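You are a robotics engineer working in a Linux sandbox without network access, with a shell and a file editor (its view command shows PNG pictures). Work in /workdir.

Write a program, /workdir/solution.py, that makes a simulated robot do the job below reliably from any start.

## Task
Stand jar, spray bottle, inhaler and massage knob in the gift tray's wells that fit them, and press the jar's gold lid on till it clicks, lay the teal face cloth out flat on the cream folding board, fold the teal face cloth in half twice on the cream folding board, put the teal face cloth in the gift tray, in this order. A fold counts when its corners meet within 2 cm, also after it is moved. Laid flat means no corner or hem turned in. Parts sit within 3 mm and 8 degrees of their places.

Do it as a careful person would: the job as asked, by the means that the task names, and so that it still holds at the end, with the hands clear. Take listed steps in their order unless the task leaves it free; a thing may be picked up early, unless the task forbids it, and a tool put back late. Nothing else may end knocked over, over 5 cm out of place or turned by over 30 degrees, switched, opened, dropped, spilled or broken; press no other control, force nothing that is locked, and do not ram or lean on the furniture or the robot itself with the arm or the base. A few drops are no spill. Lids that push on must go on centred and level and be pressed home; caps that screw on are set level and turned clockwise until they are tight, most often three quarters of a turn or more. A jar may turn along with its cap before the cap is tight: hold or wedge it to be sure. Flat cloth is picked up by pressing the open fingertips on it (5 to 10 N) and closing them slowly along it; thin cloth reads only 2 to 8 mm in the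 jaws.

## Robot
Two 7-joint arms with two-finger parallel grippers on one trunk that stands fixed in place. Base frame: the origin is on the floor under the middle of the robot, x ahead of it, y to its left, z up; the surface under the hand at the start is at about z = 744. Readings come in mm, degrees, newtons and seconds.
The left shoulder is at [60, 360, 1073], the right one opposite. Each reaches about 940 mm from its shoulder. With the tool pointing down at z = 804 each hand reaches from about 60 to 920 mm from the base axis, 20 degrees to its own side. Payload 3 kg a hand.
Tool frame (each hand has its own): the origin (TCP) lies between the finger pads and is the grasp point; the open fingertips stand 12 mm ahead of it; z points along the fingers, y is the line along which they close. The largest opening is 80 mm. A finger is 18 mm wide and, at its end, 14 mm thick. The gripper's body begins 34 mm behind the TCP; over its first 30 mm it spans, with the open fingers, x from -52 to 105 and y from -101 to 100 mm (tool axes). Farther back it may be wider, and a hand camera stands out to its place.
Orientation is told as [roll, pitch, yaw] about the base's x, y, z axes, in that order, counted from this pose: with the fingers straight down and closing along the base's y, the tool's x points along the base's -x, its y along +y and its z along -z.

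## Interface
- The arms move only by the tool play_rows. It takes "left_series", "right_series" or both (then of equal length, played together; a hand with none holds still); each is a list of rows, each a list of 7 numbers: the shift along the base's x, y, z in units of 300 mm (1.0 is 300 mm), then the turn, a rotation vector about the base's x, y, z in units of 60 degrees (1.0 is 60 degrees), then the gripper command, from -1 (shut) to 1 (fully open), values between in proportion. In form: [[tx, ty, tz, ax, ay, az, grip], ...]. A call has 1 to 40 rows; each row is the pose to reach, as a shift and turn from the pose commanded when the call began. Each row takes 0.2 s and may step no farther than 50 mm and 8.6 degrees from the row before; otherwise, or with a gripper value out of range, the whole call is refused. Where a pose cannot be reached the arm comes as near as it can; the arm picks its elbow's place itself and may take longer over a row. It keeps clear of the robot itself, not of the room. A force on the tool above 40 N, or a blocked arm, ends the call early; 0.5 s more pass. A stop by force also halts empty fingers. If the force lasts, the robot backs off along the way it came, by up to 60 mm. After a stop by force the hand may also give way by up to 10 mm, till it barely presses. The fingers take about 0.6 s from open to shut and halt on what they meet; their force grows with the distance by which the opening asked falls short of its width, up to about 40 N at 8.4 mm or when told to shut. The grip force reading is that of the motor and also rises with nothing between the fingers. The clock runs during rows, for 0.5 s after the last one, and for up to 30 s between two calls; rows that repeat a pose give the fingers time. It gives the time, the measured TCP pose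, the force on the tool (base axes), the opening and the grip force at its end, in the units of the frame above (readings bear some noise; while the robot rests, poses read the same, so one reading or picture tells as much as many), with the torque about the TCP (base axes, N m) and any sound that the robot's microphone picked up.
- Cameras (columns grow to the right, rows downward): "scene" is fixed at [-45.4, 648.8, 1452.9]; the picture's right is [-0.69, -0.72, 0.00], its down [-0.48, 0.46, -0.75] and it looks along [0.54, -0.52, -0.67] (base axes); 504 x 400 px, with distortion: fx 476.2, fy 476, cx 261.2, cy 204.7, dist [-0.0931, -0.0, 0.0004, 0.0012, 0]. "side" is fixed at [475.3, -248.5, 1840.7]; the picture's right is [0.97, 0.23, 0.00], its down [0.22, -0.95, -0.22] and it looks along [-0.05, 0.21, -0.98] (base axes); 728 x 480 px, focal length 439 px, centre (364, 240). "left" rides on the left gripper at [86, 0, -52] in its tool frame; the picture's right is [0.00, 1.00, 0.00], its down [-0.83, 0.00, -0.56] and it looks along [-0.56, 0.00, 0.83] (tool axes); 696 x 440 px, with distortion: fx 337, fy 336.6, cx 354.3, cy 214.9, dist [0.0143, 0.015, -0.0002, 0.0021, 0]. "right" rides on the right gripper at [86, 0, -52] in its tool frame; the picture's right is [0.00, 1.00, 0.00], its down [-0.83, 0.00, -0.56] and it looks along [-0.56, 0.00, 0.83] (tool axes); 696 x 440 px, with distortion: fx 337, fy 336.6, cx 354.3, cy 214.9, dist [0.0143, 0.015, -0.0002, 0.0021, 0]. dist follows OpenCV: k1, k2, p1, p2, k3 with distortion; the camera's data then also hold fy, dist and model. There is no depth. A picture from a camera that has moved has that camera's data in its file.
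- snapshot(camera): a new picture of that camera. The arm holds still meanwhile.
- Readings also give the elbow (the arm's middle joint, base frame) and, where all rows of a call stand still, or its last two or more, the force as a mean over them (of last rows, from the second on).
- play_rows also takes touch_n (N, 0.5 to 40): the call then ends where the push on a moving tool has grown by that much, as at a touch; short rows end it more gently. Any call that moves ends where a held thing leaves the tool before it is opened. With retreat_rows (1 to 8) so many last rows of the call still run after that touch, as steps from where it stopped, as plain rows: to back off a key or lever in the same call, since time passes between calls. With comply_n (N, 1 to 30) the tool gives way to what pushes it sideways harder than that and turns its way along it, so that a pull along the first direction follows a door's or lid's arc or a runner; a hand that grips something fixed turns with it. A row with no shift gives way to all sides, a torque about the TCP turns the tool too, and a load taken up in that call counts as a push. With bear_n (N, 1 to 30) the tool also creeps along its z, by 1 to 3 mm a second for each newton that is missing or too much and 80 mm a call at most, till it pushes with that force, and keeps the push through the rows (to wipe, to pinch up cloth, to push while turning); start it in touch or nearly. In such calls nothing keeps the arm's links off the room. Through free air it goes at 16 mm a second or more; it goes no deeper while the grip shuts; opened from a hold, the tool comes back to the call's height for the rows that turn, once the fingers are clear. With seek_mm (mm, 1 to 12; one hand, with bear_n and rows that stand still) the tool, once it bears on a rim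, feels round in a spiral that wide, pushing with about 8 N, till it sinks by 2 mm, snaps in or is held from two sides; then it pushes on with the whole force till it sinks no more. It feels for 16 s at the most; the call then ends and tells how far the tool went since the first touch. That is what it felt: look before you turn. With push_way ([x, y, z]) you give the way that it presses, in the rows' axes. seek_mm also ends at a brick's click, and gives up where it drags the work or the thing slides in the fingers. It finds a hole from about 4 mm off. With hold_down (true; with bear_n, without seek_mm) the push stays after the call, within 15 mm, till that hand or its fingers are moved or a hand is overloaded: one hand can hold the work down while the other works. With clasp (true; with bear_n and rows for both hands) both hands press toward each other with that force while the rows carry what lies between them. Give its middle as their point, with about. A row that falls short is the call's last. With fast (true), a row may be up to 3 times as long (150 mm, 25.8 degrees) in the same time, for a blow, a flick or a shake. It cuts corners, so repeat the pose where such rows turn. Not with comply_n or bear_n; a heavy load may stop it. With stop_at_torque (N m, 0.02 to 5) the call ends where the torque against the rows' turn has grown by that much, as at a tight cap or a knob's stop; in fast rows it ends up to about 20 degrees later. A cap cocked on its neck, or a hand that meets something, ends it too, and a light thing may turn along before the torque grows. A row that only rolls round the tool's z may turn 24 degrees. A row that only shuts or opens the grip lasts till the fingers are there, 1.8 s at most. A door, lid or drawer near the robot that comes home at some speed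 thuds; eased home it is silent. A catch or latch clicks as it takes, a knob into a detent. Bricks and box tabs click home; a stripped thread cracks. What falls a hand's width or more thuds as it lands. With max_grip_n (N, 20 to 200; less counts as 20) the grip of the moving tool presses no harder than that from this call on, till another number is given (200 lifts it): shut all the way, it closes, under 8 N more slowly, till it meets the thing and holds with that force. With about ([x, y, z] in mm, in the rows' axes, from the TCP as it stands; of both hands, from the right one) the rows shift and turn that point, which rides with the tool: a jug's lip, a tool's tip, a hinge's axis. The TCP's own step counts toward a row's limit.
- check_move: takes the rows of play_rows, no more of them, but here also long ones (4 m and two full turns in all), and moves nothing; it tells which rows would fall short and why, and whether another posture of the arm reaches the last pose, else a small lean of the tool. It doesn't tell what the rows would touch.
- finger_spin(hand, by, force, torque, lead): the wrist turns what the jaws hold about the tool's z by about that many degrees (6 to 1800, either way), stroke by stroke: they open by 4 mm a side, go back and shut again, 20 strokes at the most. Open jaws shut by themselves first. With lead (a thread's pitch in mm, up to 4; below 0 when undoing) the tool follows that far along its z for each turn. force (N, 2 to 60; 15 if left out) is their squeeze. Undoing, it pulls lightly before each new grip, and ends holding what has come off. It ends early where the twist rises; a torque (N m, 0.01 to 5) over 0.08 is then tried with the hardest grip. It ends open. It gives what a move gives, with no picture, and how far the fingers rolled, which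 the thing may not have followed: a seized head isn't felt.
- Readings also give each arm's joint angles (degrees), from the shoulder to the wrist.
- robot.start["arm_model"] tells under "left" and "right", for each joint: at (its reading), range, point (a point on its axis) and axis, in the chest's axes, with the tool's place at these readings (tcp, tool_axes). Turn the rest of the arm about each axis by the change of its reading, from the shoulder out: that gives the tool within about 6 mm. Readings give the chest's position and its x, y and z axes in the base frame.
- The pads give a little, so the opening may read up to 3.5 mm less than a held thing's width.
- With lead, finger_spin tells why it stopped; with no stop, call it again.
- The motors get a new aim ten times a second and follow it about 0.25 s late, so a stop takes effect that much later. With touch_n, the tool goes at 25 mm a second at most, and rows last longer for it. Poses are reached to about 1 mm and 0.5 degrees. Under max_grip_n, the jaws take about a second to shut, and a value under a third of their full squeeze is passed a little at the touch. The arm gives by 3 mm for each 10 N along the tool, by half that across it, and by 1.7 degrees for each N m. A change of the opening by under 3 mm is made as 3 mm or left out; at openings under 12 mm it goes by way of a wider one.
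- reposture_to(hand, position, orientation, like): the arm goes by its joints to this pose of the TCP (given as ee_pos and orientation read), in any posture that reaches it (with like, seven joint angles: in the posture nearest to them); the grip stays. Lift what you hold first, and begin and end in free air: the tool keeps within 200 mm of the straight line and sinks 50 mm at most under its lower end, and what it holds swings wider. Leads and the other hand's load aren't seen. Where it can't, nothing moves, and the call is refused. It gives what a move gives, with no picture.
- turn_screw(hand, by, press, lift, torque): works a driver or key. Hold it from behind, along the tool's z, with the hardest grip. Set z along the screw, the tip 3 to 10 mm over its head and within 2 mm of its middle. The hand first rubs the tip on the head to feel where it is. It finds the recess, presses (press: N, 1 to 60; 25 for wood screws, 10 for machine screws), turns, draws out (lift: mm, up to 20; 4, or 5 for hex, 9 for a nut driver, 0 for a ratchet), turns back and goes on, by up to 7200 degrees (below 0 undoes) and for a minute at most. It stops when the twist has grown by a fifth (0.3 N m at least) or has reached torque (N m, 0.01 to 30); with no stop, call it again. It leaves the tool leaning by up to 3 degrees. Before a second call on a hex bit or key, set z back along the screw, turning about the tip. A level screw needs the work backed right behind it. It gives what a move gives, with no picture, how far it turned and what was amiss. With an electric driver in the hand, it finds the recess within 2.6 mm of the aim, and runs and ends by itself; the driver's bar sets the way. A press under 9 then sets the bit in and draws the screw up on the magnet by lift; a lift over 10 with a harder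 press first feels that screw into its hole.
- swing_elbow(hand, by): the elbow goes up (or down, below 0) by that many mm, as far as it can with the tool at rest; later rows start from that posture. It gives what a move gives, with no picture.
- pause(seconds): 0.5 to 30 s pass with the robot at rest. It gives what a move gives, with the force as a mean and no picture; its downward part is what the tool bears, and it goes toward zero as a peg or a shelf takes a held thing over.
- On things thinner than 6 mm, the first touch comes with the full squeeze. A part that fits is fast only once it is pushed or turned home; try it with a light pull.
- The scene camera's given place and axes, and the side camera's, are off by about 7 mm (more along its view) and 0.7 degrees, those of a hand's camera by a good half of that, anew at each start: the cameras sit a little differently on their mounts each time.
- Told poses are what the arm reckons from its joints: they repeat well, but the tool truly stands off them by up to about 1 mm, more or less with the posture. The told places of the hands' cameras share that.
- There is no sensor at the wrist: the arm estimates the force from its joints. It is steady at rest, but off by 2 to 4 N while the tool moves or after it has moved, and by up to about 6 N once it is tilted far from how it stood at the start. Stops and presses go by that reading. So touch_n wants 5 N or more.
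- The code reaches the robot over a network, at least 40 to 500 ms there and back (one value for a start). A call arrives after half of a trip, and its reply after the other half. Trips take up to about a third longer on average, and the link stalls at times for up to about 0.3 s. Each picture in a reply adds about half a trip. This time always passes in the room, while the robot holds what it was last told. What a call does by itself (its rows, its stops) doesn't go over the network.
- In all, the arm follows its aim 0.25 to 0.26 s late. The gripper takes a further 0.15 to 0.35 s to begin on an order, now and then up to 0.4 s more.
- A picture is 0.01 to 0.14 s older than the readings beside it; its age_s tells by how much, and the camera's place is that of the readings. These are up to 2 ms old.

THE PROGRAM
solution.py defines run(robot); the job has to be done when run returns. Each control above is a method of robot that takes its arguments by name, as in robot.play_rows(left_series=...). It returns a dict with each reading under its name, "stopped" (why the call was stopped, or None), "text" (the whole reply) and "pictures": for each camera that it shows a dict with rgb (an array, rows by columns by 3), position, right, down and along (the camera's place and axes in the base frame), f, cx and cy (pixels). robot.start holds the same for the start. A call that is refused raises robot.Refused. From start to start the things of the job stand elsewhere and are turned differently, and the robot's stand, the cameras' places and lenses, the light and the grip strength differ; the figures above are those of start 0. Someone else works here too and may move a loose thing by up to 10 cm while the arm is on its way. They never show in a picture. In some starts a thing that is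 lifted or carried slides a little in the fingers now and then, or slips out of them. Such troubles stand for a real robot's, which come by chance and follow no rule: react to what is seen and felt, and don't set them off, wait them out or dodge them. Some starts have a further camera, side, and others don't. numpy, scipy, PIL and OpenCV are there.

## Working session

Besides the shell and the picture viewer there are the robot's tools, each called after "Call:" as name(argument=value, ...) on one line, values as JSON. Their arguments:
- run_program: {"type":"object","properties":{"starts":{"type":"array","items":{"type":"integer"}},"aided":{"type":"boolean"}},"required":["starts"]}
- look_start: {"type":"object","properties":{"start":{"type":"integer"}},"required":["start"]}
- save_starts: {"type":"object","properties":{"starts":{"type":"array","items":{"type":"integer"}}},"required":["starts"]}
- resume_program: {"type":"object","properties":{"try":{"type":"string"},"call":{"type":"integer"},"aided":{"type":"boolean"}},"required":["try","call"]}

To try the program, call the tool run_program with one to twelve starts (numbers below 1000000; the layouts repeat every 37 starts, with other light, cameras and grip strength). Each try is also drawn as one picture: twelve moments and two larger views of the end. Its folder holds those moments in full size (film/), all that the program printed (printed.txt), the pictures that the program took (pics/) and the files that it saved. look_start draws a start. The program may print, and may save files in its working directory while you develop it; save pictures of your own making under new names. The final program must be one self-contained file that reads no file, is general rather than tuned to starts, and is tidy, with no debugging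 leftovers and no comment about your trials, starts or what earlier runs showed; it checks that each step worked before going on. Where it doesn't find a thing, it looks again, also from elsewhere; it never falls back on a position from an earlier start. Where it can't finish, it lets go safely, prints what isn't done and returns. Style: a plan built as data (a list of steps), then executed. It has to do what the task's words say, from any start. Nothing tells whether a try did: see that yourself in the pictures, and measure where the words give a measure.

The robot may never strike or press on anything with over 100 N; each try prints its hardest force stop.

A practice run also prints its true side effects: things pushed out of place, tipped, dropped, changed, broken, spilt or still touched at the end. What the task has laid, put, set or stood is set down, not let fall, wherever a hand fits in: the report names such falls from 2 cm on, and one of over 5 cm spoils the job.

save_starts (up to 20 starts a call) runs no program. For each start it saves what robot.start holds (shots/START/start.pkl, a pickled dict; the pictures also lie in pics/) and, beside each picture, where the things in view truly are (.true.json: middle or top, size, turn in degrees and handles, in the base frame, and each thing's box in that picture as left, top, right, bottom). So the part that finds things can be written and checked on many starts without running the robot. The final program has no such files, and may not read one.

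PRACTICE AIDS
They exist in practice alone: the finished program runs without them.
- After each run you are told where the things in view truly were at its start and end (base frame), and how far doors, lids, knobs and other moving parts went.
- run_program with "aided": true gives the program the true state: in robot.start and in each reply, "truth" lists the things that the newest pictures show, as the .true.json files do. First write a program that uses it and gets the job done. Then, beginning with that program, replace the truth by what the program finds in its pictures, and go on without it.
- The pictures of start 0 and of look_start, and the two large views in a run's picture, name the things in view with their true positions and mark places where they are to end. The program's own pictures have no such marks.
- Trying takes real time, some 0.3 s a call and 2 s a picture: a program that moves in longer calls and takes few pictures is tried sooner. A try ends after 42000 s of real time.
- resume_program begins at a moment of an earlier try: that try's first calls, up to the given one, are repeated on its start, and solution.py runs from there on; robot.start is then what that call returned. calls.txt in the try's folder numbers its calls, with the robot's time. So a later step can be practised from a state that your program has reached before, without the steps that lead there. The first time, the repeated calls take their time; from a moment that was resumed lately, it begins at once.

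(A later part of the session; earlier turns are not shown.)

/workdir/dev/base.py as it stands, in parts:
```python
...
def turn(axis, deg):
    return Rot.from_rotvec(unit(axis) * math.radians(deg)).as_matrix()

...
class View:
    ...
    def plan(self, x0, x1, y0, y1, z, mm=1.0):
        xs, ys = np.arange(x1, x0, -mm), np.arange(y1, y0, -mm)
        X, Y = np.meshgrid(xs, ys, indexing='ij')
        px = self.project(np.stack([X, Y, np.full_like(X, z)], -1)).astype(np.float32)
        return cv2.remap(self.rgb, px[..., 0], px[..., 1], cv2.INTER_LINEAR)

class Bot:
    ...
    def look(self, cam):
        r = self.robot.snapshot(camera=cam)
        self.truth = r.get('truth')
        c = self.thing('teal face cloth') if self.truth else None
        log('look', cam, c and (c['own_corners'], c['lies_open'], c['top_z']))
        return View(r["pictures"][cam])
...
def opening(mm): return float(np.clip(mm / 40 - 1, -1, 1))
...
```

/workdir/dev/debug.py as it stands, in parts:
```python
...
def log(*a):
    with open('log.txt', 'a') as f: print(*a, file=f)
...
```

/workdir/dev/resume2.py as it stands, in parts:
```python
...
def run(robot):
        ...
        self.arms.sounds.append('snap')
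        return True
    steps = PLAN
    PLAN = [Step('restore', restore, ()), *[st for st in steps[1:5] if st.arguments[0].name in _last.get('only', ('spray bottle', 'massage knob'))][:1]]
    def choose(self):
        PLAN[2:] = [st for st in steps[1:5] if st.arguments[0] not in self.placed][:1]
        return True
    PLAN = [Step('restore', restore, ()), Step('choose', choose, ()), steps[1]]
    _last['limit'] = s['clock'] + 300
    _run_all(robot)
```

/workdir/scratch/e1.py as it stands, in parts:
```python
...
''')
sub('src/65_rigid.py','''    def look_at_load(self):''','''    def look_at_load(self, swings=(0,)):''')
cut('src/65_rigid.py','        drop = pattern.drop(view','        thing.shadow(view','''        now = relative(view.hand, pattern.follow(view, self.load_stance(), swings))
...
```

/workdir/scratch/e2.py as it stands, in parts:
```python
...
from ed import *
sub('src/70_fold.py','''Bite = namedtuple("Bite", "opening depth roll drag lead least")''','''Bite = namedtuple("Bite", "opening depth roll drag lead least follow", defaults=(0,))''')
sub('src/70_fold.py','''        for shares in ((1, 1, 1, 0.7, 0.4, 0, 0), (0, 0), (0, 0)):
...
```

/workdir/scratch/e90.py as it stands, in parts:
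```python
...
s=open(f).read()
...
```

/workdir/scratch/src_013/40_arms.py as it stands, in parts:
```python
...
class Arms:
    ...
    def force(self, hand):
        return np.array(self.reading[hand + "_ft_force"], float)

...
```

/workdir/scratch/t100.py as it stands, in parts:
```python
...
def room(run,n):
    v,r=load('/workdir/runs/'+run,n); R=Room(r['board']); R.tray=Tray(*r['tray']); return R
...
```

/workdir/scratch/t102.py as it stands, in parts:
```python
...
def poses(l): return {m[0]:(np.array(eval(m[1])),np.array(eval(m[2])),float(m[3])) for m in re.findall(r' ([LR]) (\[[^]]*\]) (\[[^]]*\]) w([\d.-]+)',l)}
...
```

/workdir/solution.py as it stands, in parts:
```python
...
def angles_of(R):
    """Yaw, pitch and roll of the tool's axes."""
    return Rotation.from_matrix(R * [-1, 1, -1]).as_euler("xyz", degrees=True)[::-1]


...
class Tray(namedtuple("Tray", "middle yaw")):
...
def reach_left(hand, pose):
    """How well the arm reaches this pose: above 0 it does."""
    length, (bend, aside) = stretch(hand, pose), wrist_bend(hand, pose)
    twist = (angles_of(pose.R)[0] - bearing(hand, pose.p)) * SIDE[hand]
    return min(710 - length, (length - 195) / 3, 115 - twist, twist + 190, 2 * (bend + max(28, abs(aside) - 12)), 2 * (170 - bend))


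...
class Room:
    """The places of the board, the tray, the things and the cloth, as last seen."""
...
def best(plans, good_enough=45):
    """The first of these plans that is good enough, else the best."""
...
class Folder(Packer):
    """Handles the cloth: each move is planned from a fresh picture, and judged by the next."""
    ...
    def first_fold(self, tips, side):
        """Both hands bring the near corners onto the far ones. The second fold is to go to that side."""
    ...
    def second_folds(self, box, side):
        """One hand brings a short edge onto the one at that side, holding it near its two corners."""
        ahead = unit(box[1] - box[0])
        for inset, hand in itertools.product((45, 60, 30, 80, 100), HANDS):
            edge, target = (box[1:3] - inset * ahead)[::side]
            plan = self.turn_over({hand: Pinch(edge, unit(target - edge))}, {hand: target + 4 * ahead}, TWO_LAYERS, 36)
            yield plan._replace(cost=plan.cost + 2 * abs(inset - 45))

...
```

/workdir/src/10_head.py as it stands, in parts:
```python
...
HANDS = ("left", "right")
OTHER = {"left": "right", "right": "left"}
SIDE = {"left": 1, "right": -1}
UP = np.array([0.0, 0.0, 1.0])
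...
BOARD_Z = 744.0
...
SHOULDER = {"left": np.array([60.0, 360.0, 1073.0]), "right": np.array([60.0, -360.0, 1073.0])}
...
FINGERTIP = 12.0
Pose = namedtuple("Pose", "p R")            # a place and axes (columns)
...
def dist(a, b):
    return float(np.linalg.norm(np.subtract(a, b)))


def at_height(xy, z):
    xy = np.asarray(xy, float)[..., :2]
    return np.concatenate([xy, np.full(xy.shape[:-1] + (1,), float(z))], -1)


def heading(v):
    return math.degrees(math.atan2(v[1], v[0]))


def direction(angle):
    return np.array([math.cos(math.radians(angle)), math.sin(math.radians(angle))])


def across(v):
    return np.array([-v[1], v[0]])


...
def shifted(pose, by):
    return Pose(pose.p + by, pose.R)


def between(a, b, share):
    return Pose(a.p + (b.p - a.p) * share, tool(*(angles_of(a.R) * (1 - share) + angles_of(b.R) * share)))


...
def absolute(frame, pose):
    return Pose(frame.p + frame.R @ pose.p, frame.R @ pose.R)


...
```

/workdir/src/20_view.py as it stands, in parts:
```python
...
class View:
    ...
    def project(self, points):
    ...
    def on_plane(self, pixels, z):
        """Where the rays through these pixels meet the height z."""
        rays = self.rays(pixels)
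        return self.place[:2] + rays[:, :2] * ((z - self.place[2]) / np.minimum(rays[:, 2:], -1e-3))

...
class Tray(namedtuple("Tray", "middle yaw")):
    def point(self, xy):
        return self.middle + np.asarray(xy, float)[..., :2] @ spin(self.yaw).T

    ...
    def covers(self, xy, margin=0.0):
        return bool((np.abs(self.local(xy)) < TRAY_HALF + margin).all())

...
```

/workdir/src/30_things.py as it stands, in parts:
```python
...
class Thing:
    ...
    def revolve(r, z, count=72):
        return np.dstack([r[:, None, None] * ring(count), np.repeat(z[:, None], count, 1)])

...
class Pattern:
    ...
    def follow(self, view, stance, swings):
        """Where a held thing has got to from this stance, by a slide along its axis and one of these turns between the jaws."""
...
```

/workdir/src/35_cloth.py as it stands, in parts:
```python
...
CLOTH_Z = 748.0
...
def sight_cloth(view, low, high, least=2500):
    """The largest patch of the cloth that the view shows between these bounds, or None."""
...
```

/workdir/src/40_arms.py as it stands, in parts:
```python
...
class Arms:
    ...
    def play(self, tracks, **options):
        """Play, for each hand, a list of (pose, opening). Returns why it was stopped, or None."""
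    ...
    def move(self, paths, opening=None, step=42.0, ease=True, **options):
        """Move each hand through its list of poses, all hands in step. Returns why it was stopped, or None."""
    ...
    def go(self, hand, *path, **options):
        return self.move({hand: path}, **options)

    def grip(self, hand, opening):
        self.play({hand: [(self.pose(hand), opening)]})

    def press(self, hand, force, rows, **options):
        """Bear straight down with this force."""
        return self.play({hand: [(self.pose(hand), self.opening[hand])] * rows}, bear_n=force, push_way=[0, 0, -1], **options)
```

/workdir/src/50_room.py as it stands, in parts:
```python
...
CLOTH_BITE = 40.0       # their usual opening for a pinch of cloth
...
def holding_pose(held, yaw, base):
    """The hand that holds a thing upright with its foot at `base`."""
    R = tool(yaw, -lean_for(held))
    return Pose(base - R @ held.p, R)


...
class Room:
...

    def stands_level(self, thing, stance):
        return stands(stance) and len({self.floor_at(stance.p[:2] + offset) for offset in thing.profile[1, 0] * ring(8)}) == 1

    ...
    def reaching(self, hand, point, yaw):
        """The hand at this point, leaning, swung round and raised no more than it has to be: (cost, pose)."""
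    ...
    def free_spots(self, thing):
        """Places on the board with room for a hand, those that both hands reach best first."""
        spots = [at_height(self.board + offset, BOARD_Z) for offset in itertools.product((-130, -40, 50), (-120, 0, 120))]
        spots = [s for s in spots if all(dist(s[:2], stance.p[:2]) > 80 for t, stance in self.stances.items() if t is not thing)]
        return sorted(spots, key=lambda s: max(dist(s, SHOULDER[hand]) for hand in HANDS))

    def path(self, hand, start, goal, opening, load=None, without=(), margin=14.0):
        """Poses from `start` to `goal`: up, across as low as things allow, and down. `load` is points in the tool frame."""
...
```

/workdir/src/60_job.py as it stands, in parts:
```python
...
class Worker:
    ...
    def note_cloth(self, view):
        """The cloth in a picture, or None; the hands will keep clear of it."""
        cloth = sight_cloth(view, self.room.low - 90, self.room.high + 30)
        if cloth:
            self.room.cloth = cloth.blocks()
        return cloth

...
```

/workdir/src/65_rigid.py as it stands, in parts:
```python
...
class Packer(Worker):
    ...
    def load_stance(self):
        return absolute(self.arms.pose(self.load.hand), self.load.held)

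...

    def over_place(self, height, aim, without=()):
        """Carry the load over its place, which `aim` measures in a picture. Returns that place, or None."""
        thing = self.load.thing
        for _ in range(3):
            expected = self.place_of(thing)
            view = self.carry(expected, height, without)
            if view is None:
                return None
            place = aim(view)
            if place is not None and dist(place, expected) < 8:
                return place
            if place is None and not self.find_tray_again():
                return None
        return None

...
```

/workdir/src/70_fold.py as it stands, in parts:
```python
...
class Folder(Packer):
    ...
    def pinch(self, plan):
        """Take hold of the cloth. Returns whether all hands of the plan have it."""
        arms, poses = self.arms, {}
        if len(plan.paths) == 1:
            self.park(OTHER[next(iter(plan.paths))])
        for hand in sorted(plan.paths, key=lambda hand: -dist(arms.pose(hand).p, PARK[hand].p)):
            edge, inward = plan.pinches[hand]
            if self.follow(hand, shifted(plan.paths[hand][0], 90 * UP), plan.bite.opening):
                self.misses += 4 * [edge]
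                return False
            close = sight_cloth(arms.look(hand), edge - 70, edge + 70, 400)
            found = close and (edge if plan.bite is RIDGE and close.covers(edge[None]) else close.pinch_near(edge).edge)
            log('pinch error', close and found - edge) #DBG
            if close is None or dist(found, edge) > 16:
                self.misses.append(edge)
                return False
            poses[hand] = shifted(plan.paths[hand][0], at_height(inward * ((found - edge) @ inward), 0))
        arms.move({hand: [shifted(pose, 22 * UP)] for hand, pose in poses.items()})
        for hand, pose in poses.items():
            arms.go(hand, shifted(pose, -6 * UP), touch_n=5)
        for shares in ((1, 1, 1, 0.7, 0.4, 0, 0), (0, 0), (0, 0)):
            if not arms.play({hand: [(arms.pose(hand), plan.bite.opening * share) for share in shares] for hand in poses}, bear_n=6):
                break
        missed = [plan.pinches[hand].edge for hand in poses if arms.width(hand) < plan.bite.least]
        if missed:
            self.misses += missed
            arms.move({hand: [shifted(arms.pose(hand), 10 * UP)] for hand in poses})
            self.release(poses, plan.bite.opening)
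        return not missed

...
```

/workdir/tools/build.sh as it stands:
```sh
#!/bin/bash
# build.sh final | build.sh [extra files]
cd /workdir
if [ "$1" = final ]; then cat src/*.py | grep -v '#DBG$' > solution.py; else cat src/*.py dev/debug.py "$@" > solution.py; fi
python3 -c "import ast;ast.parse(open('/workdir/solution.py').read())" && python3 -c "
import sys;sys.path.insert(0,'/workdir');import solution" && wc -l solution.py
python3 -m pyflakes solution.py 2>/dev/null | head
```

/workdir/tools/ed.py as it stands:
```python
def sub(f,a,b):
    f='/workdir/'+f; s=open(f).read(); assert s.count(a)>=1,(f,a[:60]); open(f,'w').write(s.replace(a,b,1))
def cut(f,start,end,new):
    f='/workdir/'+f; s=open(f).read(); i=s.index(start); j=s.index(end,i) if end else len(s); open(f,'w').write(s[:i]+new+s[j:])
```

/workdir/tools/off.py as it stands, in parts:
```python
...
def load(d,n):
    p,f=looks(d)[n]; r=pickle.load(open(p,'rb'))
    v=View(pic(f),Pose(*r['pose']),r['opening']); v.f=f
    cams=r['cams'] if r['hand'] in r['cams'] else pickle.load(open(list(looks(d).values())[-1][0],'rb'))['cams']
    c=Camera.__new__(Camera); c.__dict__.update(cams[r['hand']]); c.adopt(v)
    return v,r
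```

```bash
cd /workdir; python3 - <<'E'
import sys; sys.path.insert(0,'tools')
from ed import *
f='src/65_rigid.py'
sub(f,'''    def over_place(self, height, aim, without=()):''','''    def trails_cloth(self, view):
        """Whether the picture shows the cloth round the load's foot, at a place where it did not lie."""
        thing, stance = self.load.thing, self.load_stance()
        round_foot = thing.revolve(np.full(3, thing.radius + 6), np.array([-5, 5, 15])) @ stance.R.T + stance.p
        behind = view.on_plane(view.project(round_foot), CLOTH_Z)
        cloth = sight_cloth(view, behind.min(0) - 100, behind.max(0) + 100)
        log('trails', cloth and (cloth.area, cloth.covers(behind).sum())) #DBG
        return cloth is not None and sum(cloth.covers(behind) & ~self.room.near_cloth(behind)) > 10

    def strip_cloth(self):
        """Trail the clinging cloth over the board, hold it down with the free hand, and draw the load out of it."""
        arms, room, (hand, _, _, rest, *_) = self.arms, self.room, self.load
        free, way = OTHER[hand], direction(SIDE[hand] * 75)
        start = room.board + (-100, 0) - 150 * way
        *trail, pull, clear = (holding_pose(rest, SIDE[hand] * -15, at_height(start + along * way, BOARD_Z + height))
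                               for along, height in ((0, 400), (20, 340), (130, 290), (250, 170), (310, 80), (370, 230), (400, 330)))
        if arms.go(hand, shifted(arms.pose(hand), 200 * UP), *trail, step=30.0):
            return
        _, pose = room.reaching(free, at_height(start + 90 * way, BOARD_Z + FINGERTIP), heading(way))
        if not self.follow(free, shifted(pose, 70 * UP), 0.0):
            arms.go(free, shifted(pose, -6 * UP), touch_n=5)
            arms.press(free, 20, 6, hold_down=True)
            arms.look(hand) #DBG
            for share in (0.25, 0.5, 0.75): arms.go(hand, between(trail[-1], pull, share), touch_n=15); arms.look(hand) #DBG
            if not arms.go(hand, pull, touch_n=15):
                arms.go(hand, clear)
            arms.go(free, shifted(arms.pose(free), 90 * UP))
        self.note_cloth(arms.look(free))

    def over_place(self, height, aim, without=()):''')
sub(f,'''            place = aim(view)
''','''            if self.trails_cloth(view):
                self.strip_cloth()
                continue
            place = aim(view)
''')
f='src/50_room.py'
sub(f,'''    def stands_level(self''','''    def near_cloth(self, points):
        return np.array([any(dist(point[:2], block[:2]) < 55 for block in self.cloth) for point in points])

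    def stands_level(self''')
sub(f,'''        return sorted(spots, key=lambda s: max(dist(s, SHOULDER[hand]) for hand in HANDS))''',
'''        return sorted(spots, key=lambda s: (self.near_cloth([s])[0], max(dist(s, SHOULDER[hand]) for hand in HANDS)))''')
E
sed -n '/^class Plan/,/^def /p' src/20_view.py | head -40; tools/build.sh dev/resume2.py
```

```text
class Plan:
    """A view redrawn from above at one height: rows run along x, columns along y."""

    def __init__(self, view, low, high, z, step=1.0):
        self.low, self.step = np.array(low, float), step
        self.grid = np.stack(np.meshgrid(np.arange(low[0], high[0], step), np.arange(low[1], high[1], step),
                                         indexing="ij"), -1)
        self.colour, self.seen = view.sample(at_height(self.grid, z))

    def cell(self, xy):
        return (np.asarray(xy, float) - self.low) / self.step

    def place(self, cell):
        return self.low + np.asarray(cell, float) * self.step

    def read(self, image, xy):
        return ndimage.map_coordinates(image, np.moveaxis(self.cell(xy), -1, 0), order=1, mode="constant")


def find_edges(view, points, outward, reach, least):
2467 solution.py
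```

Call:
resume_program(try="048_start140", call=69, aided=true)

```text
start 140: the program ran to its end; ended at 448 s after 134 calls; force stops 2, the hardest at 40 N; side effects: none; picture: runs/049_start140/film.png
truly, at the start (base frame, mm): brown gift tray middle [633.0, -262.0, 755.0], turned 84.0 degrees; green balm jar middle [756.0, 478.0, 759.0], turned -73.0 degrees; sealed spray bottle middle [690.0, 498.0, 779.0], turned -164.0 degrees; white inhaler stick middle [761.0, 565.0, 773.0], turned 40.0 degrees; wooden massage knob middle [556.0, 331.0, 769.0], turned 26.0 degrees; gold lid middle [645.0, 411.0, 748.0], turned 73.0 degrees; teal face cloth middle [481.0, 380.0, 763.0], its own corners [[573.0, 428.0, 743.0], [551.0, 347.0, 743.0], [445.0, 246.0, 755.0], [506.0, 463.0, 761.0]], 30% lying open; cream folding board top [572.0, 75.0, 744.0], turned -90.0 degrees; gift tray top [665.0, -265.0, 744.0], turned 84.0 degrees
truly, at the end (base frame, mm): brown gift tray middle [633.0, -260.0, 755.0], turned 83.0 degrees; green balm jar middle [528.0, -318.0, 763.0], turned -163.0 degrees; sealed spray bottle middle [533.0, -266.0, 783.0], turned 125.0 degrees; white inhaler stick middle [539.0, -221.0, 777.0], turned -32.0 degrees; wooden massage knob middle [447.0, -48.0, 773.0], turned 14.0 degrees; gold lid middle [645.0, 411.0, 748.0], turned 73.0 degrees; teal face cloth middle [489.0, 82.0, 761.0], its own corners [[567.0, 176.0, 748.0], [522.0, 161.0, 750.0], [380.0, 169.0, 746.0], [456.0, -4.0, 748.0]], 35% lying open; cream folding board top [572.0, 75.0, 744.0], turned -90.0 degrees; gift tray top [665.0, -264.0, 744.0], turned 83.0 degrees; blue spray box middle [425.0, -485.0, 781.0], turned 0.0 degrees; purple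 roll-on box middle [429.0, -553.0, 781.0], turned 0.0 degrees; yellow balm box middle [425.0, -621.0, 781.0], turned 0.0 degrees; red inhaler box middle [429.0, -689.0, 781.0], turned 0.0 degrees
^^^^^^^^^^^^^^^^^^^^^^^^^^^^^^^^^^^^^^^^^^^^^^
  File "solution.py", line 2371, in call
    if r.get('clock', 0) > _last.get('limit', 1700): raise KeyboardInterrupt('time limit')
                                                     ^^^^^^^^^^^^^^^^^^^^^^^^^^^^^^^^^^^^^
KeyboardInterrupt: time limit
```

```bash
cd /workdir; sed -e 's/ J\[[^]]*\]//g' runs/049_start140/log.txt | cut -c1-215 | sed -n 8,110p; ls runs/049_start140/pics | grep png | tr '\n' ' '
```

```text
#3 [151.3 +3s] 2  L [555.8, 331.1, 818.2] [-0.1, 0.3, -0.1] w52.9 g0.2 F[-0.2, -0.8, 1.7] 
#4 [153.5 +11s] 2 {'touch_n': 9} L [557.6, 331.5, 789.3] [0.2, -0.1, -0.1] w52.9 g0.0 F[0.1, -1.2, 1.2] 
#5 [155.6 +16s] 1  L [557.7, 331.3, 789.4] [-0.1, -0.4, -0.2] w35.4 g32.6 F[0.5, -1.5, 0.6] 
#6 look left ([[575.0, 427.0, 743.0], [551.0, 347.0, 743.0], [445.0, 246.0, 755.0], [506.0, 463.0, 761.0]], 0.3, 805.0)
< take True
> put_in_well
> carry [ 544.3 -178.1  744. ] 70 ()
#7 [161.4 +39s] 19  L [542.8, -177.2, 862.7] [-0.2, -0.2, -49.8] w35.4 g32.5 F[0.2, -0.3, 1.0] 
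#8 look left ([[647.0, 40.0, 747.0], [549.0, -158.0, 818.0], [459.0, -83.0, 757.0], [617.0, 58.0, 755.0]], 0.44, 851.0)
inhand massage knob [ 0. -0. -0.] 0.0
< carry View
> trails_cloth View
trails (np.float64(16452.0), np.int64(79))
< trails_cloth True
> strip_cloth
#9 [169.6 +54s] 32  L [513.0, 229.0, 873.8] [0.5, -0.4, -15.2] w35.4 g33.1 F[0.0, -1.2, 2.4] 
#10 [173.9 +29s] 16  R [455.5, 17.1, 840.3] [0.2, 0.0, 75.0] w0.0 g26.3 F[1.8, -2.1, 0.1] 
#11 [177.9 +18s] 3 {'touch_n': 5} R [456.2, 16.0, 763.1] [0.2, 0.0, 74.9] w0.0 g24.9 F[2.3, -0.1, -0.3] 
#12 [179.5 +13s] 6 {'bear_n': 20, 'push_way': [0, 0, -1], 'hold_down': True} R [455.8, 16.5, 756.6] [-0.2, 0.1, 74.9] w10.0 g0.0 F[2.1, 0.1, -0.9] stopped in row 3 (right hand): the force on the tool passed its limi
#13 look left ([[482.0, 96.0, 752.0], [508.0, 246.0, 829.0], [478.0, 74.0, 764.0], [492.0, 50.0, 747.0]], 0.41, 862.0)
#14 [182.7 +21s] 3 {'touch_n': 15} L [515.0, 243.6, 910.9] [0.0, -0.2, -15.3] w35.4 g32.7 F[1.4, -1.6, 1.6] 
#15 look left ([[482.0, 97.0, 752.0], [509.0, 259.0, 865.0], [479.0, 77.0, 765.0], [492.0, 50.0, 747.0]], 0.4, 899.0)
#16 [186.1 +23s] 3 {'touch_n': 15} L [519.5, 258.6, 948.5] [0.0, -0.2, -14.8] w35.4 g32.6 F[-0.1, -0.7, 0.6] 
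#17 look left ([[495.0, 134.0, 752.0], [513.0, 273.0, 903.0], [494.0, 119.0, 764.0], [457.0, 32.0, 747.0]], 0.4, 937.0)
#18 [189.3 +17s] 3 {'touch_n': 15} L [523.2, 272.6, 985.9] [0.1, -0.9, -14.8] w35.4 g33.2 F[0.5, -0.8, 0.7] 
#19 look left ([[508.0, 186.0, 753.0], [518.0, 289.0, 940.0], [509.0, 174.0, 761.0], [466.0, 86.0, 747.0]], 0.35, 974.0)
#20 [192.6 +14s] 3 {'touch_n': 15} L [527.1, 286.8, 1023.0] [0.0, -0.2, -14.8] w35.4 g33.0 F[0.0, -1.8, 0.7] 
#21 [194.4 +10s] 4  L [535.0, 316.4, 1123.8] [0.0, -0.5, -15.4] w35.4 g33.1 F[1.5, -1.2, 1.9] 
#22 [196.1 +15s] 4  R [455.8, 15.9, 846.7] [-0.2, 0.1, 74.9] w0.0 g0.1 F[2.5, -1.3, -1.7] 
#23 look right ([[506.0, 312.0, 844.0], [531.0, 333.0, 1078.0], [559.0, 264.0, 869.0], [539.0, 383.0, 743.0]], 0.16, 1112.0)
< strip_cloth None
> carry [ 544.3 -178.1  744. ] 70 ()
#24 [198.2 +8s] 1  R [455.7, 16.1, 860.8] [-0.2, 0.1, 74.9] w0.0 g0.1 F[3.2, -0.1, -1.1] 
#25 [202.4 +27s] 15  R [329.8, -479.8, 1099.6] [0.2, 0.2, 0.0] w79.9 g0.0 F[1.2, -1.7, 0.4] 
#26 [207.6 +33s] 20  L [543.7, -176.6, 863.4] [-0.1, -0.6, -49.9] w35.4 g33.2 F[1.3, -0.9, 1.7] 
#27 look left ([[528.0, 11.0, 747.0], [548.0, -158.0, 818.0], [544.0, -30.0, 747.0], [556.0, 180.0, 747.0]], 0.59, 851.0)
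inhand massage knob [ 0. -0.  0.] 0.0
< carry View
> trails_cloth View
trails (np.float64(19554.75), np.int64(96))
< trails_cloth True
> strip_cloth
#28 [215.8 +50s] 32  L [511.5, 229.2, 873.3] [0.2, -0.1, -14.8] w35.4 g31.8 F[1.2, -1.5, 0.6] 
#29 [220.2 +22s] 16  R [456.0, 16.8, 839.9] [-0.1, 0.0, 75.0] w0.0 g25.4 F[0.8, -2.4, -0.3] 
#30 [224.2 +12s] 3 {'touch_n': 5} R [456.4, 16.0, 764.1] [-0.1, 0.0, 74.9] w0.0 g25.8 F[3.3, -1.7, -0.5] 
#31 [226.3 +14s] 6 {'bear_n': 20, 'push_way': [0, 0, -1], 'hold_down': True} R [457.3, 17.4, 759.1] [-0.1, -0.6, 75.0] w0.0 g25.6 F[0.3, -5.5, 19.8] 
#32 look left ([[449.0, 117.0, 752.0], [509.0, 245.0, 828.0], [486.0, 84.0, 758.0], [449.0, 13.0, 745.0]], 0.4, 861.0)
#33 [229.5 +19s] 3 {'touch_n': 15} L [515.3, 243.8, 911.0] [-0.2, -0.6, -15.3] w35.4 g32.2 F[0.4, -1.0, 0.4] 
#34 look left ([[449.0, 117.0, 752.0], [513.0, 259.0, 865.0], [486.0, 84.0, 758.0], [449.0, 13.0, 745.0]], 0.39, 898.0)
#35 [232.9 +20s] 3 {'touch_n': 15} L [519.3, 257.9, 947.5] [0.2, -0.2, -14.9] w35.4 g33.2 F[0.4, -0.7, 1.2] 
#36 look left ([[456.0, 127.0, 752.0], [517.0, 273.0, 901.0], [506.0, 117.0, 763.0], [449.0, 13.0, 745.0]], 0.39, 935.0)
#37 [236.2 +21s] 3 {'touch_n': 15} L [524.0, 273.6, 986.5] [-0.2, -0.7, -14.9] w35.4 g32.9 F[0.7, -2.4, 1.3] 
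#38 look left ([[467.0, 126.0, 787.0], [522.0, 287.0, 940.0], [520.0, 129.0, 787.0], [450.0, 13.0, 745.0]], 0.37, 974.0)
#39 [239.7 +24s] 3 {'touch_n': 15} L [526.9, 286.6, 1023.7] [0.0, -0.3, -14.9] w35.4 g32.9 F[0.7, -1.3, 0.3] 
#40 [241.6 +19s] 4  L [533.9, 314.0, 1115.4] [-0.4, -0.5, -14.9] w35.4 g31.8 F[2.4, -0.7, 1.1] stopped in row 4 (right hand): the force on the tool passed its limit at 40 N (the readings are from after the stop); th
#41 [243.3 +12s] 4  R [458.2, 18.4, 846.3] [-0.1, -0.7, 75.0] w0.0 g25.8 F[1.6, -1.8, -1.8] 
#42 look right ([[584.0, 321.0, 831.0], [538.0, 328.0, 1067.0], [527.0, 216.0, 870.0], [565.0, 409.0, 743.0]], 0.14, 1101.0)
< strip_cloth None
> carry [ 544.3 -178.1  744. ] 70 ()
#43 [245.4 +12s] 1  R [457.8, 18.8, 860.4] [-0.1, -0.6, 75.0] w0.0 g26.2 F[2.3, -1.3, -1.4] 
#44 [249.4 +22s] 15  R [329.7, -479.1, 1099.5] [0.1, 0.0, -0.1] w79.9 g0.1 F[3.2, -0.8, 0.4] 
#45 [254.4 +31s] 20  L [543.3, -177.4, 863.6] [0.1, -0.5, -49.9] w35.1 g32.1 F[1.2, 0.9, 2.4] 
#46 look left ([[682.0, -30.0, 748.0], [553.0, -160.0, 816.0], [630.0, -29.0, 747.0], [490.0, 176.0, 747.0]], 0.5, 849.0)
inhand massage knob [0. 0. 4.] 0.0
< carry View
> trails_cloth View
trails (np.float64(17516.25), np.int64(102))
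< trails_cloth True
> strip_cloth
#47 [262.6 +49s] 32  L [511.4, 229.3, 877.4] [0.1, -0.3, -15.0] w35.1 g31.9 F[1.9, -1.6, 0.8] 
#48 [266.9 +29s] 16  R [456.3, 16.9, 840.1] [0.2, -0.2, 74.9] w0.0 g22.5 F[2.4, -1.6, 0.6] 
#49 [270.9 +17s] 3 {'touch_n': 5} R [455.8, 16.4, 763.7] [-0.1, 0.2, 75.2] w0.0 g23.1 F[3.5, -0.7, -0.8] 
#50 [273.1 +17s] 6 {'bear_n': 20, 'push_way': [0, 0, -1], 'hold_down': True} R [455.7, 16.1, 756.4] [-0.1, 0.0, 75.2] w0.0 g23.6 F[-2.7, -7.4, 18.8] 
#51 look left ([[525.0, 59.0, 770.0], [515.0, 247.0, 831.0], [485.0, 67.0, 782.0], [501.0, 58.0, 747.0]], 0.29, 863.0)
#52 [276.4 +20s] 3 {'touch_n': 15} L [515.3, 243.8, 914.7] [0.1, -0.3, -15.0] w35.1 g31.3 F[-0.7, -1.8, 1.0] 
#53 look left ([[525.0, 61.0, 770.0], [517.0, 259.0, 867.0], [486.0, 69.0, 778.0], [501.0, 58.0, 747.0]], 0.3, 901.0)
#54 [279.9 +18s] 3 {'touch_n': 15} L [519.8, 257.7, 953.0] [0.1, -0.3, -15.0] w35.1 g32.0 F[0.7, -1.2, 1.0] 
#55 look left ([[547.0, 106.0, 769.0], [522.0, 273.0, 904.0], [509.0, 110.0, 773.0], [509.0, 86.0, 747.0]], 0.3, 938.0)
#56 [283.2 +17s] 3 {'touch_n': 15} L [523.9, 273.2, 990.1] [-0.2, -0.8, -15.0] w35.1 g31.5 F[0.7, -0.8, 1.6] 
#57 look left ([[564.0, 159.0, 767.0], [526.0, 288.0, 941.0], [523.0, 162.0, 771.0], [475.0, 94.0, 747.0]], 0.28, 975.0)
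#58 [286.5 +17s] 3 {'touch_n': 15} L [526.8, 287.2, 1026.9] [-0.4, -0.2, -15.0] w35.1 g31.8 F[-0.1, -0.3, 1.2] 
#59 [288.3 +21s] 4  L [534.9, 316.0, 1127.2] [0.2, -0.4, -15.1] w35.1 g32.2 F[-0.8, -1.7, 0.4] 
#60 [290.1 +15s] 4  R [455.7, 15.9, 838.0] [-0.1, 0.1, 75.1] w0.0 g23.3 F[3.5, -1.0, -1.6] 
#61 look right ([[597.0, 302.0, 844.0], [538.0, 333.0, 1079.0], [553.0, 257.0, 869.0], [546.0, 404.0, 743.0]], 0.16, 1113.0)
< strip_cloth None
< put_in_well None
> set_down None
> carry [441.4 -45.5 744. ] 25
#62 [292.2 +8s] 1  R [455.5, 15.6, 853.0] [-0.1, 0.1, 75.1] w0.0 g22.9 F[2.4, -1.1, -1.6] 
#63 [296.1 +22s] 15  R [329.5, -479.3, 1099.4] [0.2, 0.2, -0.1] w79.7 g0.1 F[3.8, 0.8, -1.6] 
#64 [300.6 +28s] 17  L [440.6, -44.2, 821.8] [0.0, -0.5, -50.0] w35.1 g31.9 F[1.1, -1.5, 1.0] 
#65 look left ([[496.0, 103.0, 747.0], [452.0, -28.0, 774.0], [468.0, 101.0, 747.0], [558.0, 319.0, 743.0]], 0.59, 807.0)
inhand massage knob [0.  0.  2.5] 0.0
< carry View
#66 [302.6 +11s] 1  L [441.6, -45.6, 805.5] [0.0, -0.5, -49.9] w35.1 g31.7 F[0.8, -1.5, 0.7] 
#67 [304.4 +12s] 1 {'touch_n': 6} L [440.7, -44.8, 793.7] [0.0, -0.5, -50.0] w35.1 g31.8 F[0.3, -0.1, 0.4] stopped in row 1 (left hand): the force on the tool changed by as much as was asked; the commanded pose now 
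#68 [306.0 +7s] 1  L [440.0, -44.0, 793.7] [0.0, 0.0, -50.0] w49.1 g0.0 F[0.2, -0.5, 0.9] 
#69 [307.6 +2s] 3  L [439.5, -44.5, 843.4] [0.0, 0.0, -50.0] w49.1 g0.1 F[0.1, -0.3, 1.5] 
< set_down None
> next_transfer massage knob
< next_transfer (massage knob, None, G(0,left,[-50.   0.],w37/53))
> take massage knob G(0,left,[-50.   0.],w37/53)
#70 [310.6 +5s] 2  L [441.7, -45.2, 847.3] [0.0, 0.0, -50.0] w53.2 g0.1 F[1.0, 0.4, 1.7] 
091_left.png 093_left.png 098_left.png 100_left.png 107_left.png 109_left.png 112_left.png 114_left.png 119_right.png 124_left.png 130_left.png 132_left.png 135_left.png 137_left.png 141_right.png 146_left.png 152_left.png 154_left.png 157_left.png 159_left.png 163_right.png 168_left.png 175_left.png 179_left.png 181_left.png 187_left.png 189_left.png 191_left.png 194_left.png 198_right.png 203_left.png 208_left.png 211_left.png 213_left.png 215_left.png 219_right.png 224_left.png 227_left.png 231_left.png 235_left.png 242_left.png 
```

View /workdir/runs/049_start140/film.png

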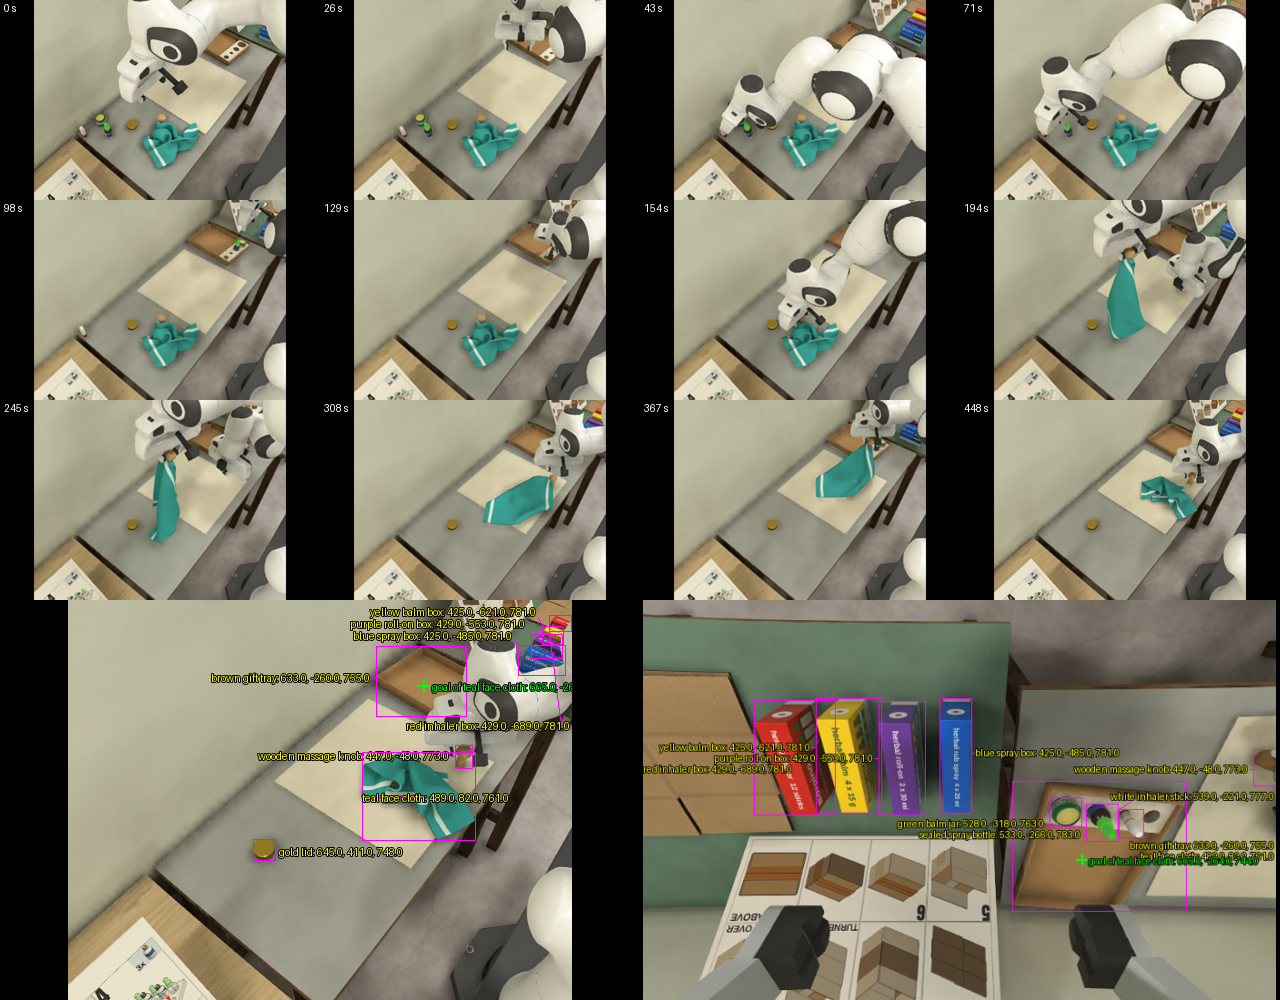

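```bash
cd /workdir; python3 - <<'E'
import sys; sys.path.insert(0,'tools')
from ed import *
f='src/65_rigid.py'
cut(f,"    def strip_cloth(self):","    def over_place(self",'''    def strip_cloth(self):
        """Trail the clinging cloth over the board, pinch it with the free hand, and draw the load out of it."""
        arms, room, (hand, _, _, rest, *_) = self.arms, self.room, self.load
        free, way = OTHER[hand], direction(SIDE[hand] * 75)
        start = room.board + (-100, 0) - 170 * way
        *trail, pull = (absolute(Pose(at_height(start + along * way, BOARD_Z + height), turn(at_height(across(way), 0), slant)),
                                 holding_pose(rest, SIDE[hand] * -15, np.zeros(3)))
                        for along, height, slant in ((0, 400, 0), (130, 320, 0), (270, 230, 15), (370, 130, 35), (450, 290, 40)))
        _, pose = room.reaching(free, at_height(start + 140 * way, BOARD_Z + FINGERTIP + 2), heading(way))
        if arms.go(hand, shifted(arms.pose(hand), 200 * UP), *trail, step=30.0) or self.follow(free, shifted(pose, 110 * UP), CLOTH_BITE):
            return
        tail = sight_cloth(arms.look(free), pose.p[:2] - 70, pose.p[:2] + 70, 400)
        if tail:
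            arms.pinch({free: Pose(at_height(tail.middle, pose.p[2]), pose.R)}, CLOTH_BITE)
            for share in (0.2, 0.4, 0.6, 0.8): arms.go(hand, between(trail[-1], pull, share), touch_n=25); arms.look(hand) #DBG
            arms.go(hand, pull, touch_n=25)
            arms.grip(free, CLOTH_BITE)
            arms.go(free, shifted(arms.pose(free), 150 * UP))
        self.note_cloth(arms.look(free))

''')
f='src/70_fold.py'
cut(f,"        arms.move({hand: [shifted(pose, 22 * UP)] for hand, pose in poses.items()})","        missed = [","        arms.pinch(poses, plan.bite.opening)\n")
f='src/40_arms.py'
sub(f,'''    def press(self, hand, force, rows, **options):
        """Bear straight down with this force."""
        return self.play({hand: [(self.pose(hand), self.opening[hand])] * rows}, bear_n=force, push_way=[0, 0, -1], **options)''',
'''    def press(self, hand, force, rows):
        """Bear straight down with this force."""
        return self.play({hand: [(self.pose(hand), self.opening[hand])] * rows}, bear_n=force, push_way=[0, 0, -1])

    def pinch(self, poses, opening):
        """Set each hand's open fingertips on the cloth at its pose, and close them slowly along it."""
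        self.move({hand: [shifted(pose, 22 * UP)] for hand, pose in poses.items()})
        for hand, pose in poses.items():
            self.go(hand, shifted(pose, -6 * UP), touch_n=5)
        for shares in ((1, 1, 1, 0.7, 0.4, 0, 0), (0, 0), (0, 0)):
            if not self.play({hand: [(self.pose(hand), opening * share) for share in shares] for hand in poses}, bear_n=6):
                break''')
sub('dev/resume2.py',"s['clock'] + 300","s['clock'] + 68")
E
grep -n "arms.press(" src/*.py | cut -c1-120; tools/build.sh dev/resume2.py
```

```text
src/65_rigid.py:269:                arms.press(hand, 12, 6)
src/65_rigid.py:296:            arms.press(hand, 30, 8)
2471 solution.py
```

Call:
resume_program(try="048_start140", call=69, aided=true)

```text
start 140: the program ran to its end; ended at 217 s after 28 calls; force stops 0; side effects: gift knob is still touched; picture: runs/050_start140/film.png
truly, at the start (base frame, mm): brown gift tray middle [633.0, -262.0, 755.0], turned 84.0 degrees; green balm jar middle [756.0, 478.0, 759.0], turned -73.0 degrees; sealed spray bottle middle [690.0, 498.0, 779.0], turned -164.0 degrees; white inhaler stick middle [761.0, 565.0, 773.0], turned 40.0 degrees; wooden massage knob middle [556.0, 331.0, 769.0], turned 26.0 degrees; gold lid middle [645.0, 411.0, 748.0], turned 73.0 degrees; teal face cloth middle [481.0, 380.0, 763.0], its own corners [[573.0, 428.0, 743.0], [551.0, 347.0, 743.0], [445.0, 246.0, 755.0], [506.0, 463.0, 761.0]], 30% lying open; cream folding board top [572.0, 75.0, 744.0], turned -90.0 degrees; gift tray top [665.0, -265.0, 744.0], turned 84.0 degrees
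truly, at the end (base frame, mm): brown gift tray middle [633.0, -260.0, 755.0], turned 83.0 degrees; green balm jar middle [528.0, -318.0, 763.0], turned -163.0 degrees; sealed spray bottle middle [533.0, -266.0, 783.0], turned 125.0 degrees; white inhaler stick middle [539.0, -221.0, 777.0], turned -32.0 degrees; wooden massage knob middle [548.0, 365.0, 1057.0], turned 11.0 degrees; gold lid middle [645.0, 411.0, 748.0], turned 73.0 degrees; teal face cloth middle [491.0, 182.0, 765.0], its own corners [[567.0, 287.0, 757.0], [502.0, 274.0, 754.0], [492.0, 269.0, 749.0], [463.0, 37.0, 747.0]], 35% lying open; cream folding board top [572.0, 75.0, 744.0], turned -90.0 degrees; gift tray top [665.0, -264.0, 744.0], turned 83.0 degrees; blue spray box middle [425.0, -485.0, 781.0], turned 0.0 degrees; purple roll-on box middle [429.0, -553.0, 781.0], turned 0.0 degrees; yellow balm box middle [425.0, -621.0, 781.0], turned 0.0 degrees; red inhaler box middle [429.0, -689.0, 781.0], turned 0.0 degrees
^^^^^^^^^^^^^^^^^^^^^^^^^^^^^^^^^^^^^^^^^^^^^^
  File "solution.py", line 2375, in call
    if r.get('clock', 0) > _last.get('limit', 1700): raise KeyboardInterrupt('time limit')
                                                     ^^^^^^^^^^^^^^^^^^^^^^^^^^^^^^^^^^^^^
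KeyboardInterrupt: time limit
```

```bash
cd /workdir; sed -e 's/ J\[[^]]*\]//g' runs/050_start140/log.txt | cut -c1-235 | sed -n '/strip_cloth/,$p' | head -50
```

```text
> strip_cloth
#9 [169.6 +115s] 33  L [530.2, 295.9, 914.3] [-34.8, 0.2, -15.1] w35.6 g33.0 F[-1.0, -2.1, 2.3] 
#10 [173.9 +82s] 16  R [463.3, 46.2, 881.8] [-0.1, 0.2, 75.0] w40.0 g0.0 F[1.7, -2.1, 0.2] 
#11 look right ([[467.0, 143.0, 752.0], [522.0, 284.0, 866.0], [498.0, 139.0, 771.0], [459.0, 52.0, 747.0]], 0.38, 900.0)
#12 [176.3 +35s] 4  R [470.3, 93.6, 793.8] [0.3, -0.1, 74.9] w40.0 g0.1 F[3.0, -1.5, 1.0] 
#13 [178.4 +37s] 2 {'touch_n': 5} R [470.2, 94.4, 766.1] [-0.2, 0.1, 74.9] w40.0 g0.1 F[2.7, -1.0, -0.3] 
#14 [186.6 +162s] 7 {'bear_n': 6} R [470.7, 95.7, 759.8] [-0.5, -0.2, 75.1] w5.7 g5.7 F[2.9, 0.5, 5.9] 
#15 [189.1 +49s] 2 {'touch_n': 25} L [534.3, 311.7, 947.0] [-36.2, 0.6, -15.7] w35.4 g31.9 F[-0.3, -1.7, 0.8] 
#16 look left ([[520.0, 153.0, 753.0], [527.0, 299.0, 899.0], [533.0, 165.0, 770.0], [460.0, 54.0, 753.0]], 0.38, 932.0)
#17 [192.4 +57s] 2 {'touch_n': 25} L [538.8, 327.9, 977.5] [-37.0, 0.0, -15.1] w35.4 g32.5 F[-1.0, -1.7, 1.2] 
#18 look left ([[519.0, 162.0, 758.0], [532.0, 314.0, 929.0], [535.0, 175.0, 774.0], [459.0, 54.0, 753.0]], 0.37, 962.0)
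#19 [195.5 +53s] 2 {'touch_n': 25} L [542.5, 343.8, 1009.3] [-37.8, 0.5, -15.0] w35.4 g32.7 F[0.1, -0.7, 0.7] 
#20 look left ([[610.0, 300.0, 743.0], [537.0, 326.0, 962.0], [533.0, 161.0, 827.0], [459.0, 54.0, 753.0]], 0.33, 994.0)
#21 [198.7 +55s] 2 {'touch_n': 25} L [546.5, 358.9, 1040.5] [-39.0, 0.0, -15.0] w35.4 g32.3 F[-2.0, -2.9, -1.4] 
#22 look left ([[556.0, 316.0, 762.0], [541.0, 337.0, 992.0], [526.0, 186.0, 852.0], [459.0, 54.0, 753.0]], 0.27, 1025.0)
#23 [202.0 +59s] 2 {'touch_n': 25} L [552.2, 377.4, 1072.4] [-40.2, 0.3, -15.5] w35.4 g32.5 F[-2.0, -1.0, 0.1] 
#24 [208.8 +85s] 1  R [470.9, 96.5, 761.2] [-0.2, -0.4, 75.0] w40.2 g0.1 F[2.5, -0.6, 1.0] 
#25 [210.7 +25s] 5  R [469.8, 93.8, 905.4] [-0.3, -0.4, 75.0] w40.5 g0.1 F[3.8, -1.5, -1.5] 
#26 look right ([[567.0, 287.0, 757.0], [502.0, 274.0, 754.0], [492.0, 269.0, 749.0], [463.0, 37.0, 747.0]], 0.35, 816.0)
< strip_cloth None
> carry [ 544.3 -178.1  744. ] 70 ()
#27 [212.9 +7s] 1  R [470.5, 94.2, 915.4] [-0.3, -0.4, 75.0] w40.5 g0.0 F[3.2, -2.9, -1.1] 
Traceback (most recent call last):
  File "solution.py", line 2432, in run
    try: _run(_Robot(robot))
         ~~~~^^^^^^^^^^^^^^^
  File "solution.py", line 2347, in run
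    worked = step.action(worker, *step.arguments)
  File "solution.py", line 2404, in g
    try: r = f(self, *a, **k)
             ~^^^^^^^^^^^^^^^
  File "solution.py", line 1589, in pack
    self.put_lid_on() if thing is LID else self.put_in_well()
                                           ~~~~~~~~~~~~~~~~^^
  File "solution.py", line 2404, in g
    try: r = f(self, *a, **k)
             ~^^^^^^^^^^^^^^^
  File "solution.py", line 1819, in put_in_well
    well = self.over_place(70, lambda view: self.place_of(thing) if self.note_tray(view, thing.name) else None)
  File "solution.py", line 1804, in over_place
    view = self.carry(expected, height, without)
  File "solution.py", line 2404, in g
    try: r = f(self, *a, **k)
             ~^^^^^^^^^^^^^^^
  File "solution.py", line 1690, in carry
    stop = self.travel(hand, holding_pose(rest, put.yaw, base + height * UP), 0.0, load=thing.hull(held), step=32.0)
  File "solution.py", line 1407, in travel
    self.park(OTHER[hand])
    ~~~~~~~~~^^^^^^^^^^^^^
  File "solution.py", line 1374, in park
```

```bash
cd /workdir; python3 - <<'E'
import sys; sys.path.insert(0,'tools')
from ed import *
f='src/65_rigid.py'
sub(f,"            for share in (0.2, 0.4, 0.6, 0.8): arms.go(hand, between(trail[-1], pull, share), touch_n=25); arms.look(hand) #DBG\n","")
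sub(f,"(450, 290, 40)","(490, 320, 40)")
E
tools/build.sh final; grep -n "log(\|DBG\|truth\|open(" solution.py | head; awk 'length>150' solution.py | wc -l; python3 - <<'E'
import sys,time; sys.path.insert(0,'/workdir'); sys.path.insert(0,'/workdir/tools')
import numpy as np, solution as s
room=s.Room(np.array([672.,275.])); room.tray=s.Tray(np.array([720.,-60.]),88.)
w=s.Folder.__new__(s.Folder); w.room=room; w.misses=[]
tips=np.array([[515.4,106.7],[813.4,105.8],[814.3,397.6],[522.7,403.9]])
np.set_printoptions(precision=1,suppress=True)
for side in (-1,1):
    p=w.first_fold(tips,side); print(side,p.cost,{h:(q[0].p,q[-1].p,s.angles_of(q[-1].R),s.reach_left(h,q[-1])) for h,q in (p.paths or {}).items()})
    half=np.array([[655,106],[813,106],[814,400],[657,402.]])
    p=s.best(w.second_folds(half,side)); print('  2nd',p.cost,{h:(q[0].p,s.angles_of(q[0].R),q[-1].p,s.angles_of(q[-1].R),s.reach_left(h,q[-1])) for h,q in (p.paths or {}).items()})
E
cp solution.py scratch/final_v1.py
```

```text
2345 solution.py
150:    r, g, b = np.moveaxis(np.log(rgb.astype(np.float32) + 8), -1, 0)
0
-1 272.7540969848633 {'left': (array([534.4, 389.6, 760. ]), array([782.5, 375.4, 772. ]), array([-91.2,   0. ,   0. ]), 68.43590212705021), 'right': (array([527.7, 120.7, 760. ]), array([777.5, 106. , 772. ]), array([ 73. , -21.3, -17. ]), 9.104785024416174)}
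  2nd 0.7351722717285156 {'left': (array([768.9, 384. , 761.8]), array([-0.2,  0. , -8. ]), array([772.4, 152. , 780. ]), array([-0.2,  0. ,  0. ]), 50.250364977978506)}
1 106.37921159468088 {'left': (array([534.4, 389.6, 760. ]), array([785. , 393.1, 772. ]), array([-91.2,   0. ,   0. ]), 65.36521032292114), 'right': (array([527.7, 120.7, 760. ]), array([765.7, 122.4, 786. ]), array([ 94.9, -18.8, -30.1]), 25.09440973163214)}
  2nd 0.7351722717285156 {'left': (array([768.1, 122. , 761.8]), array([-0.2,  0. ,  8. ]), array([773.1, 354. , 780. ]), array([-0.2,  0. ,  0. ]), 79.02517063786433)}
```

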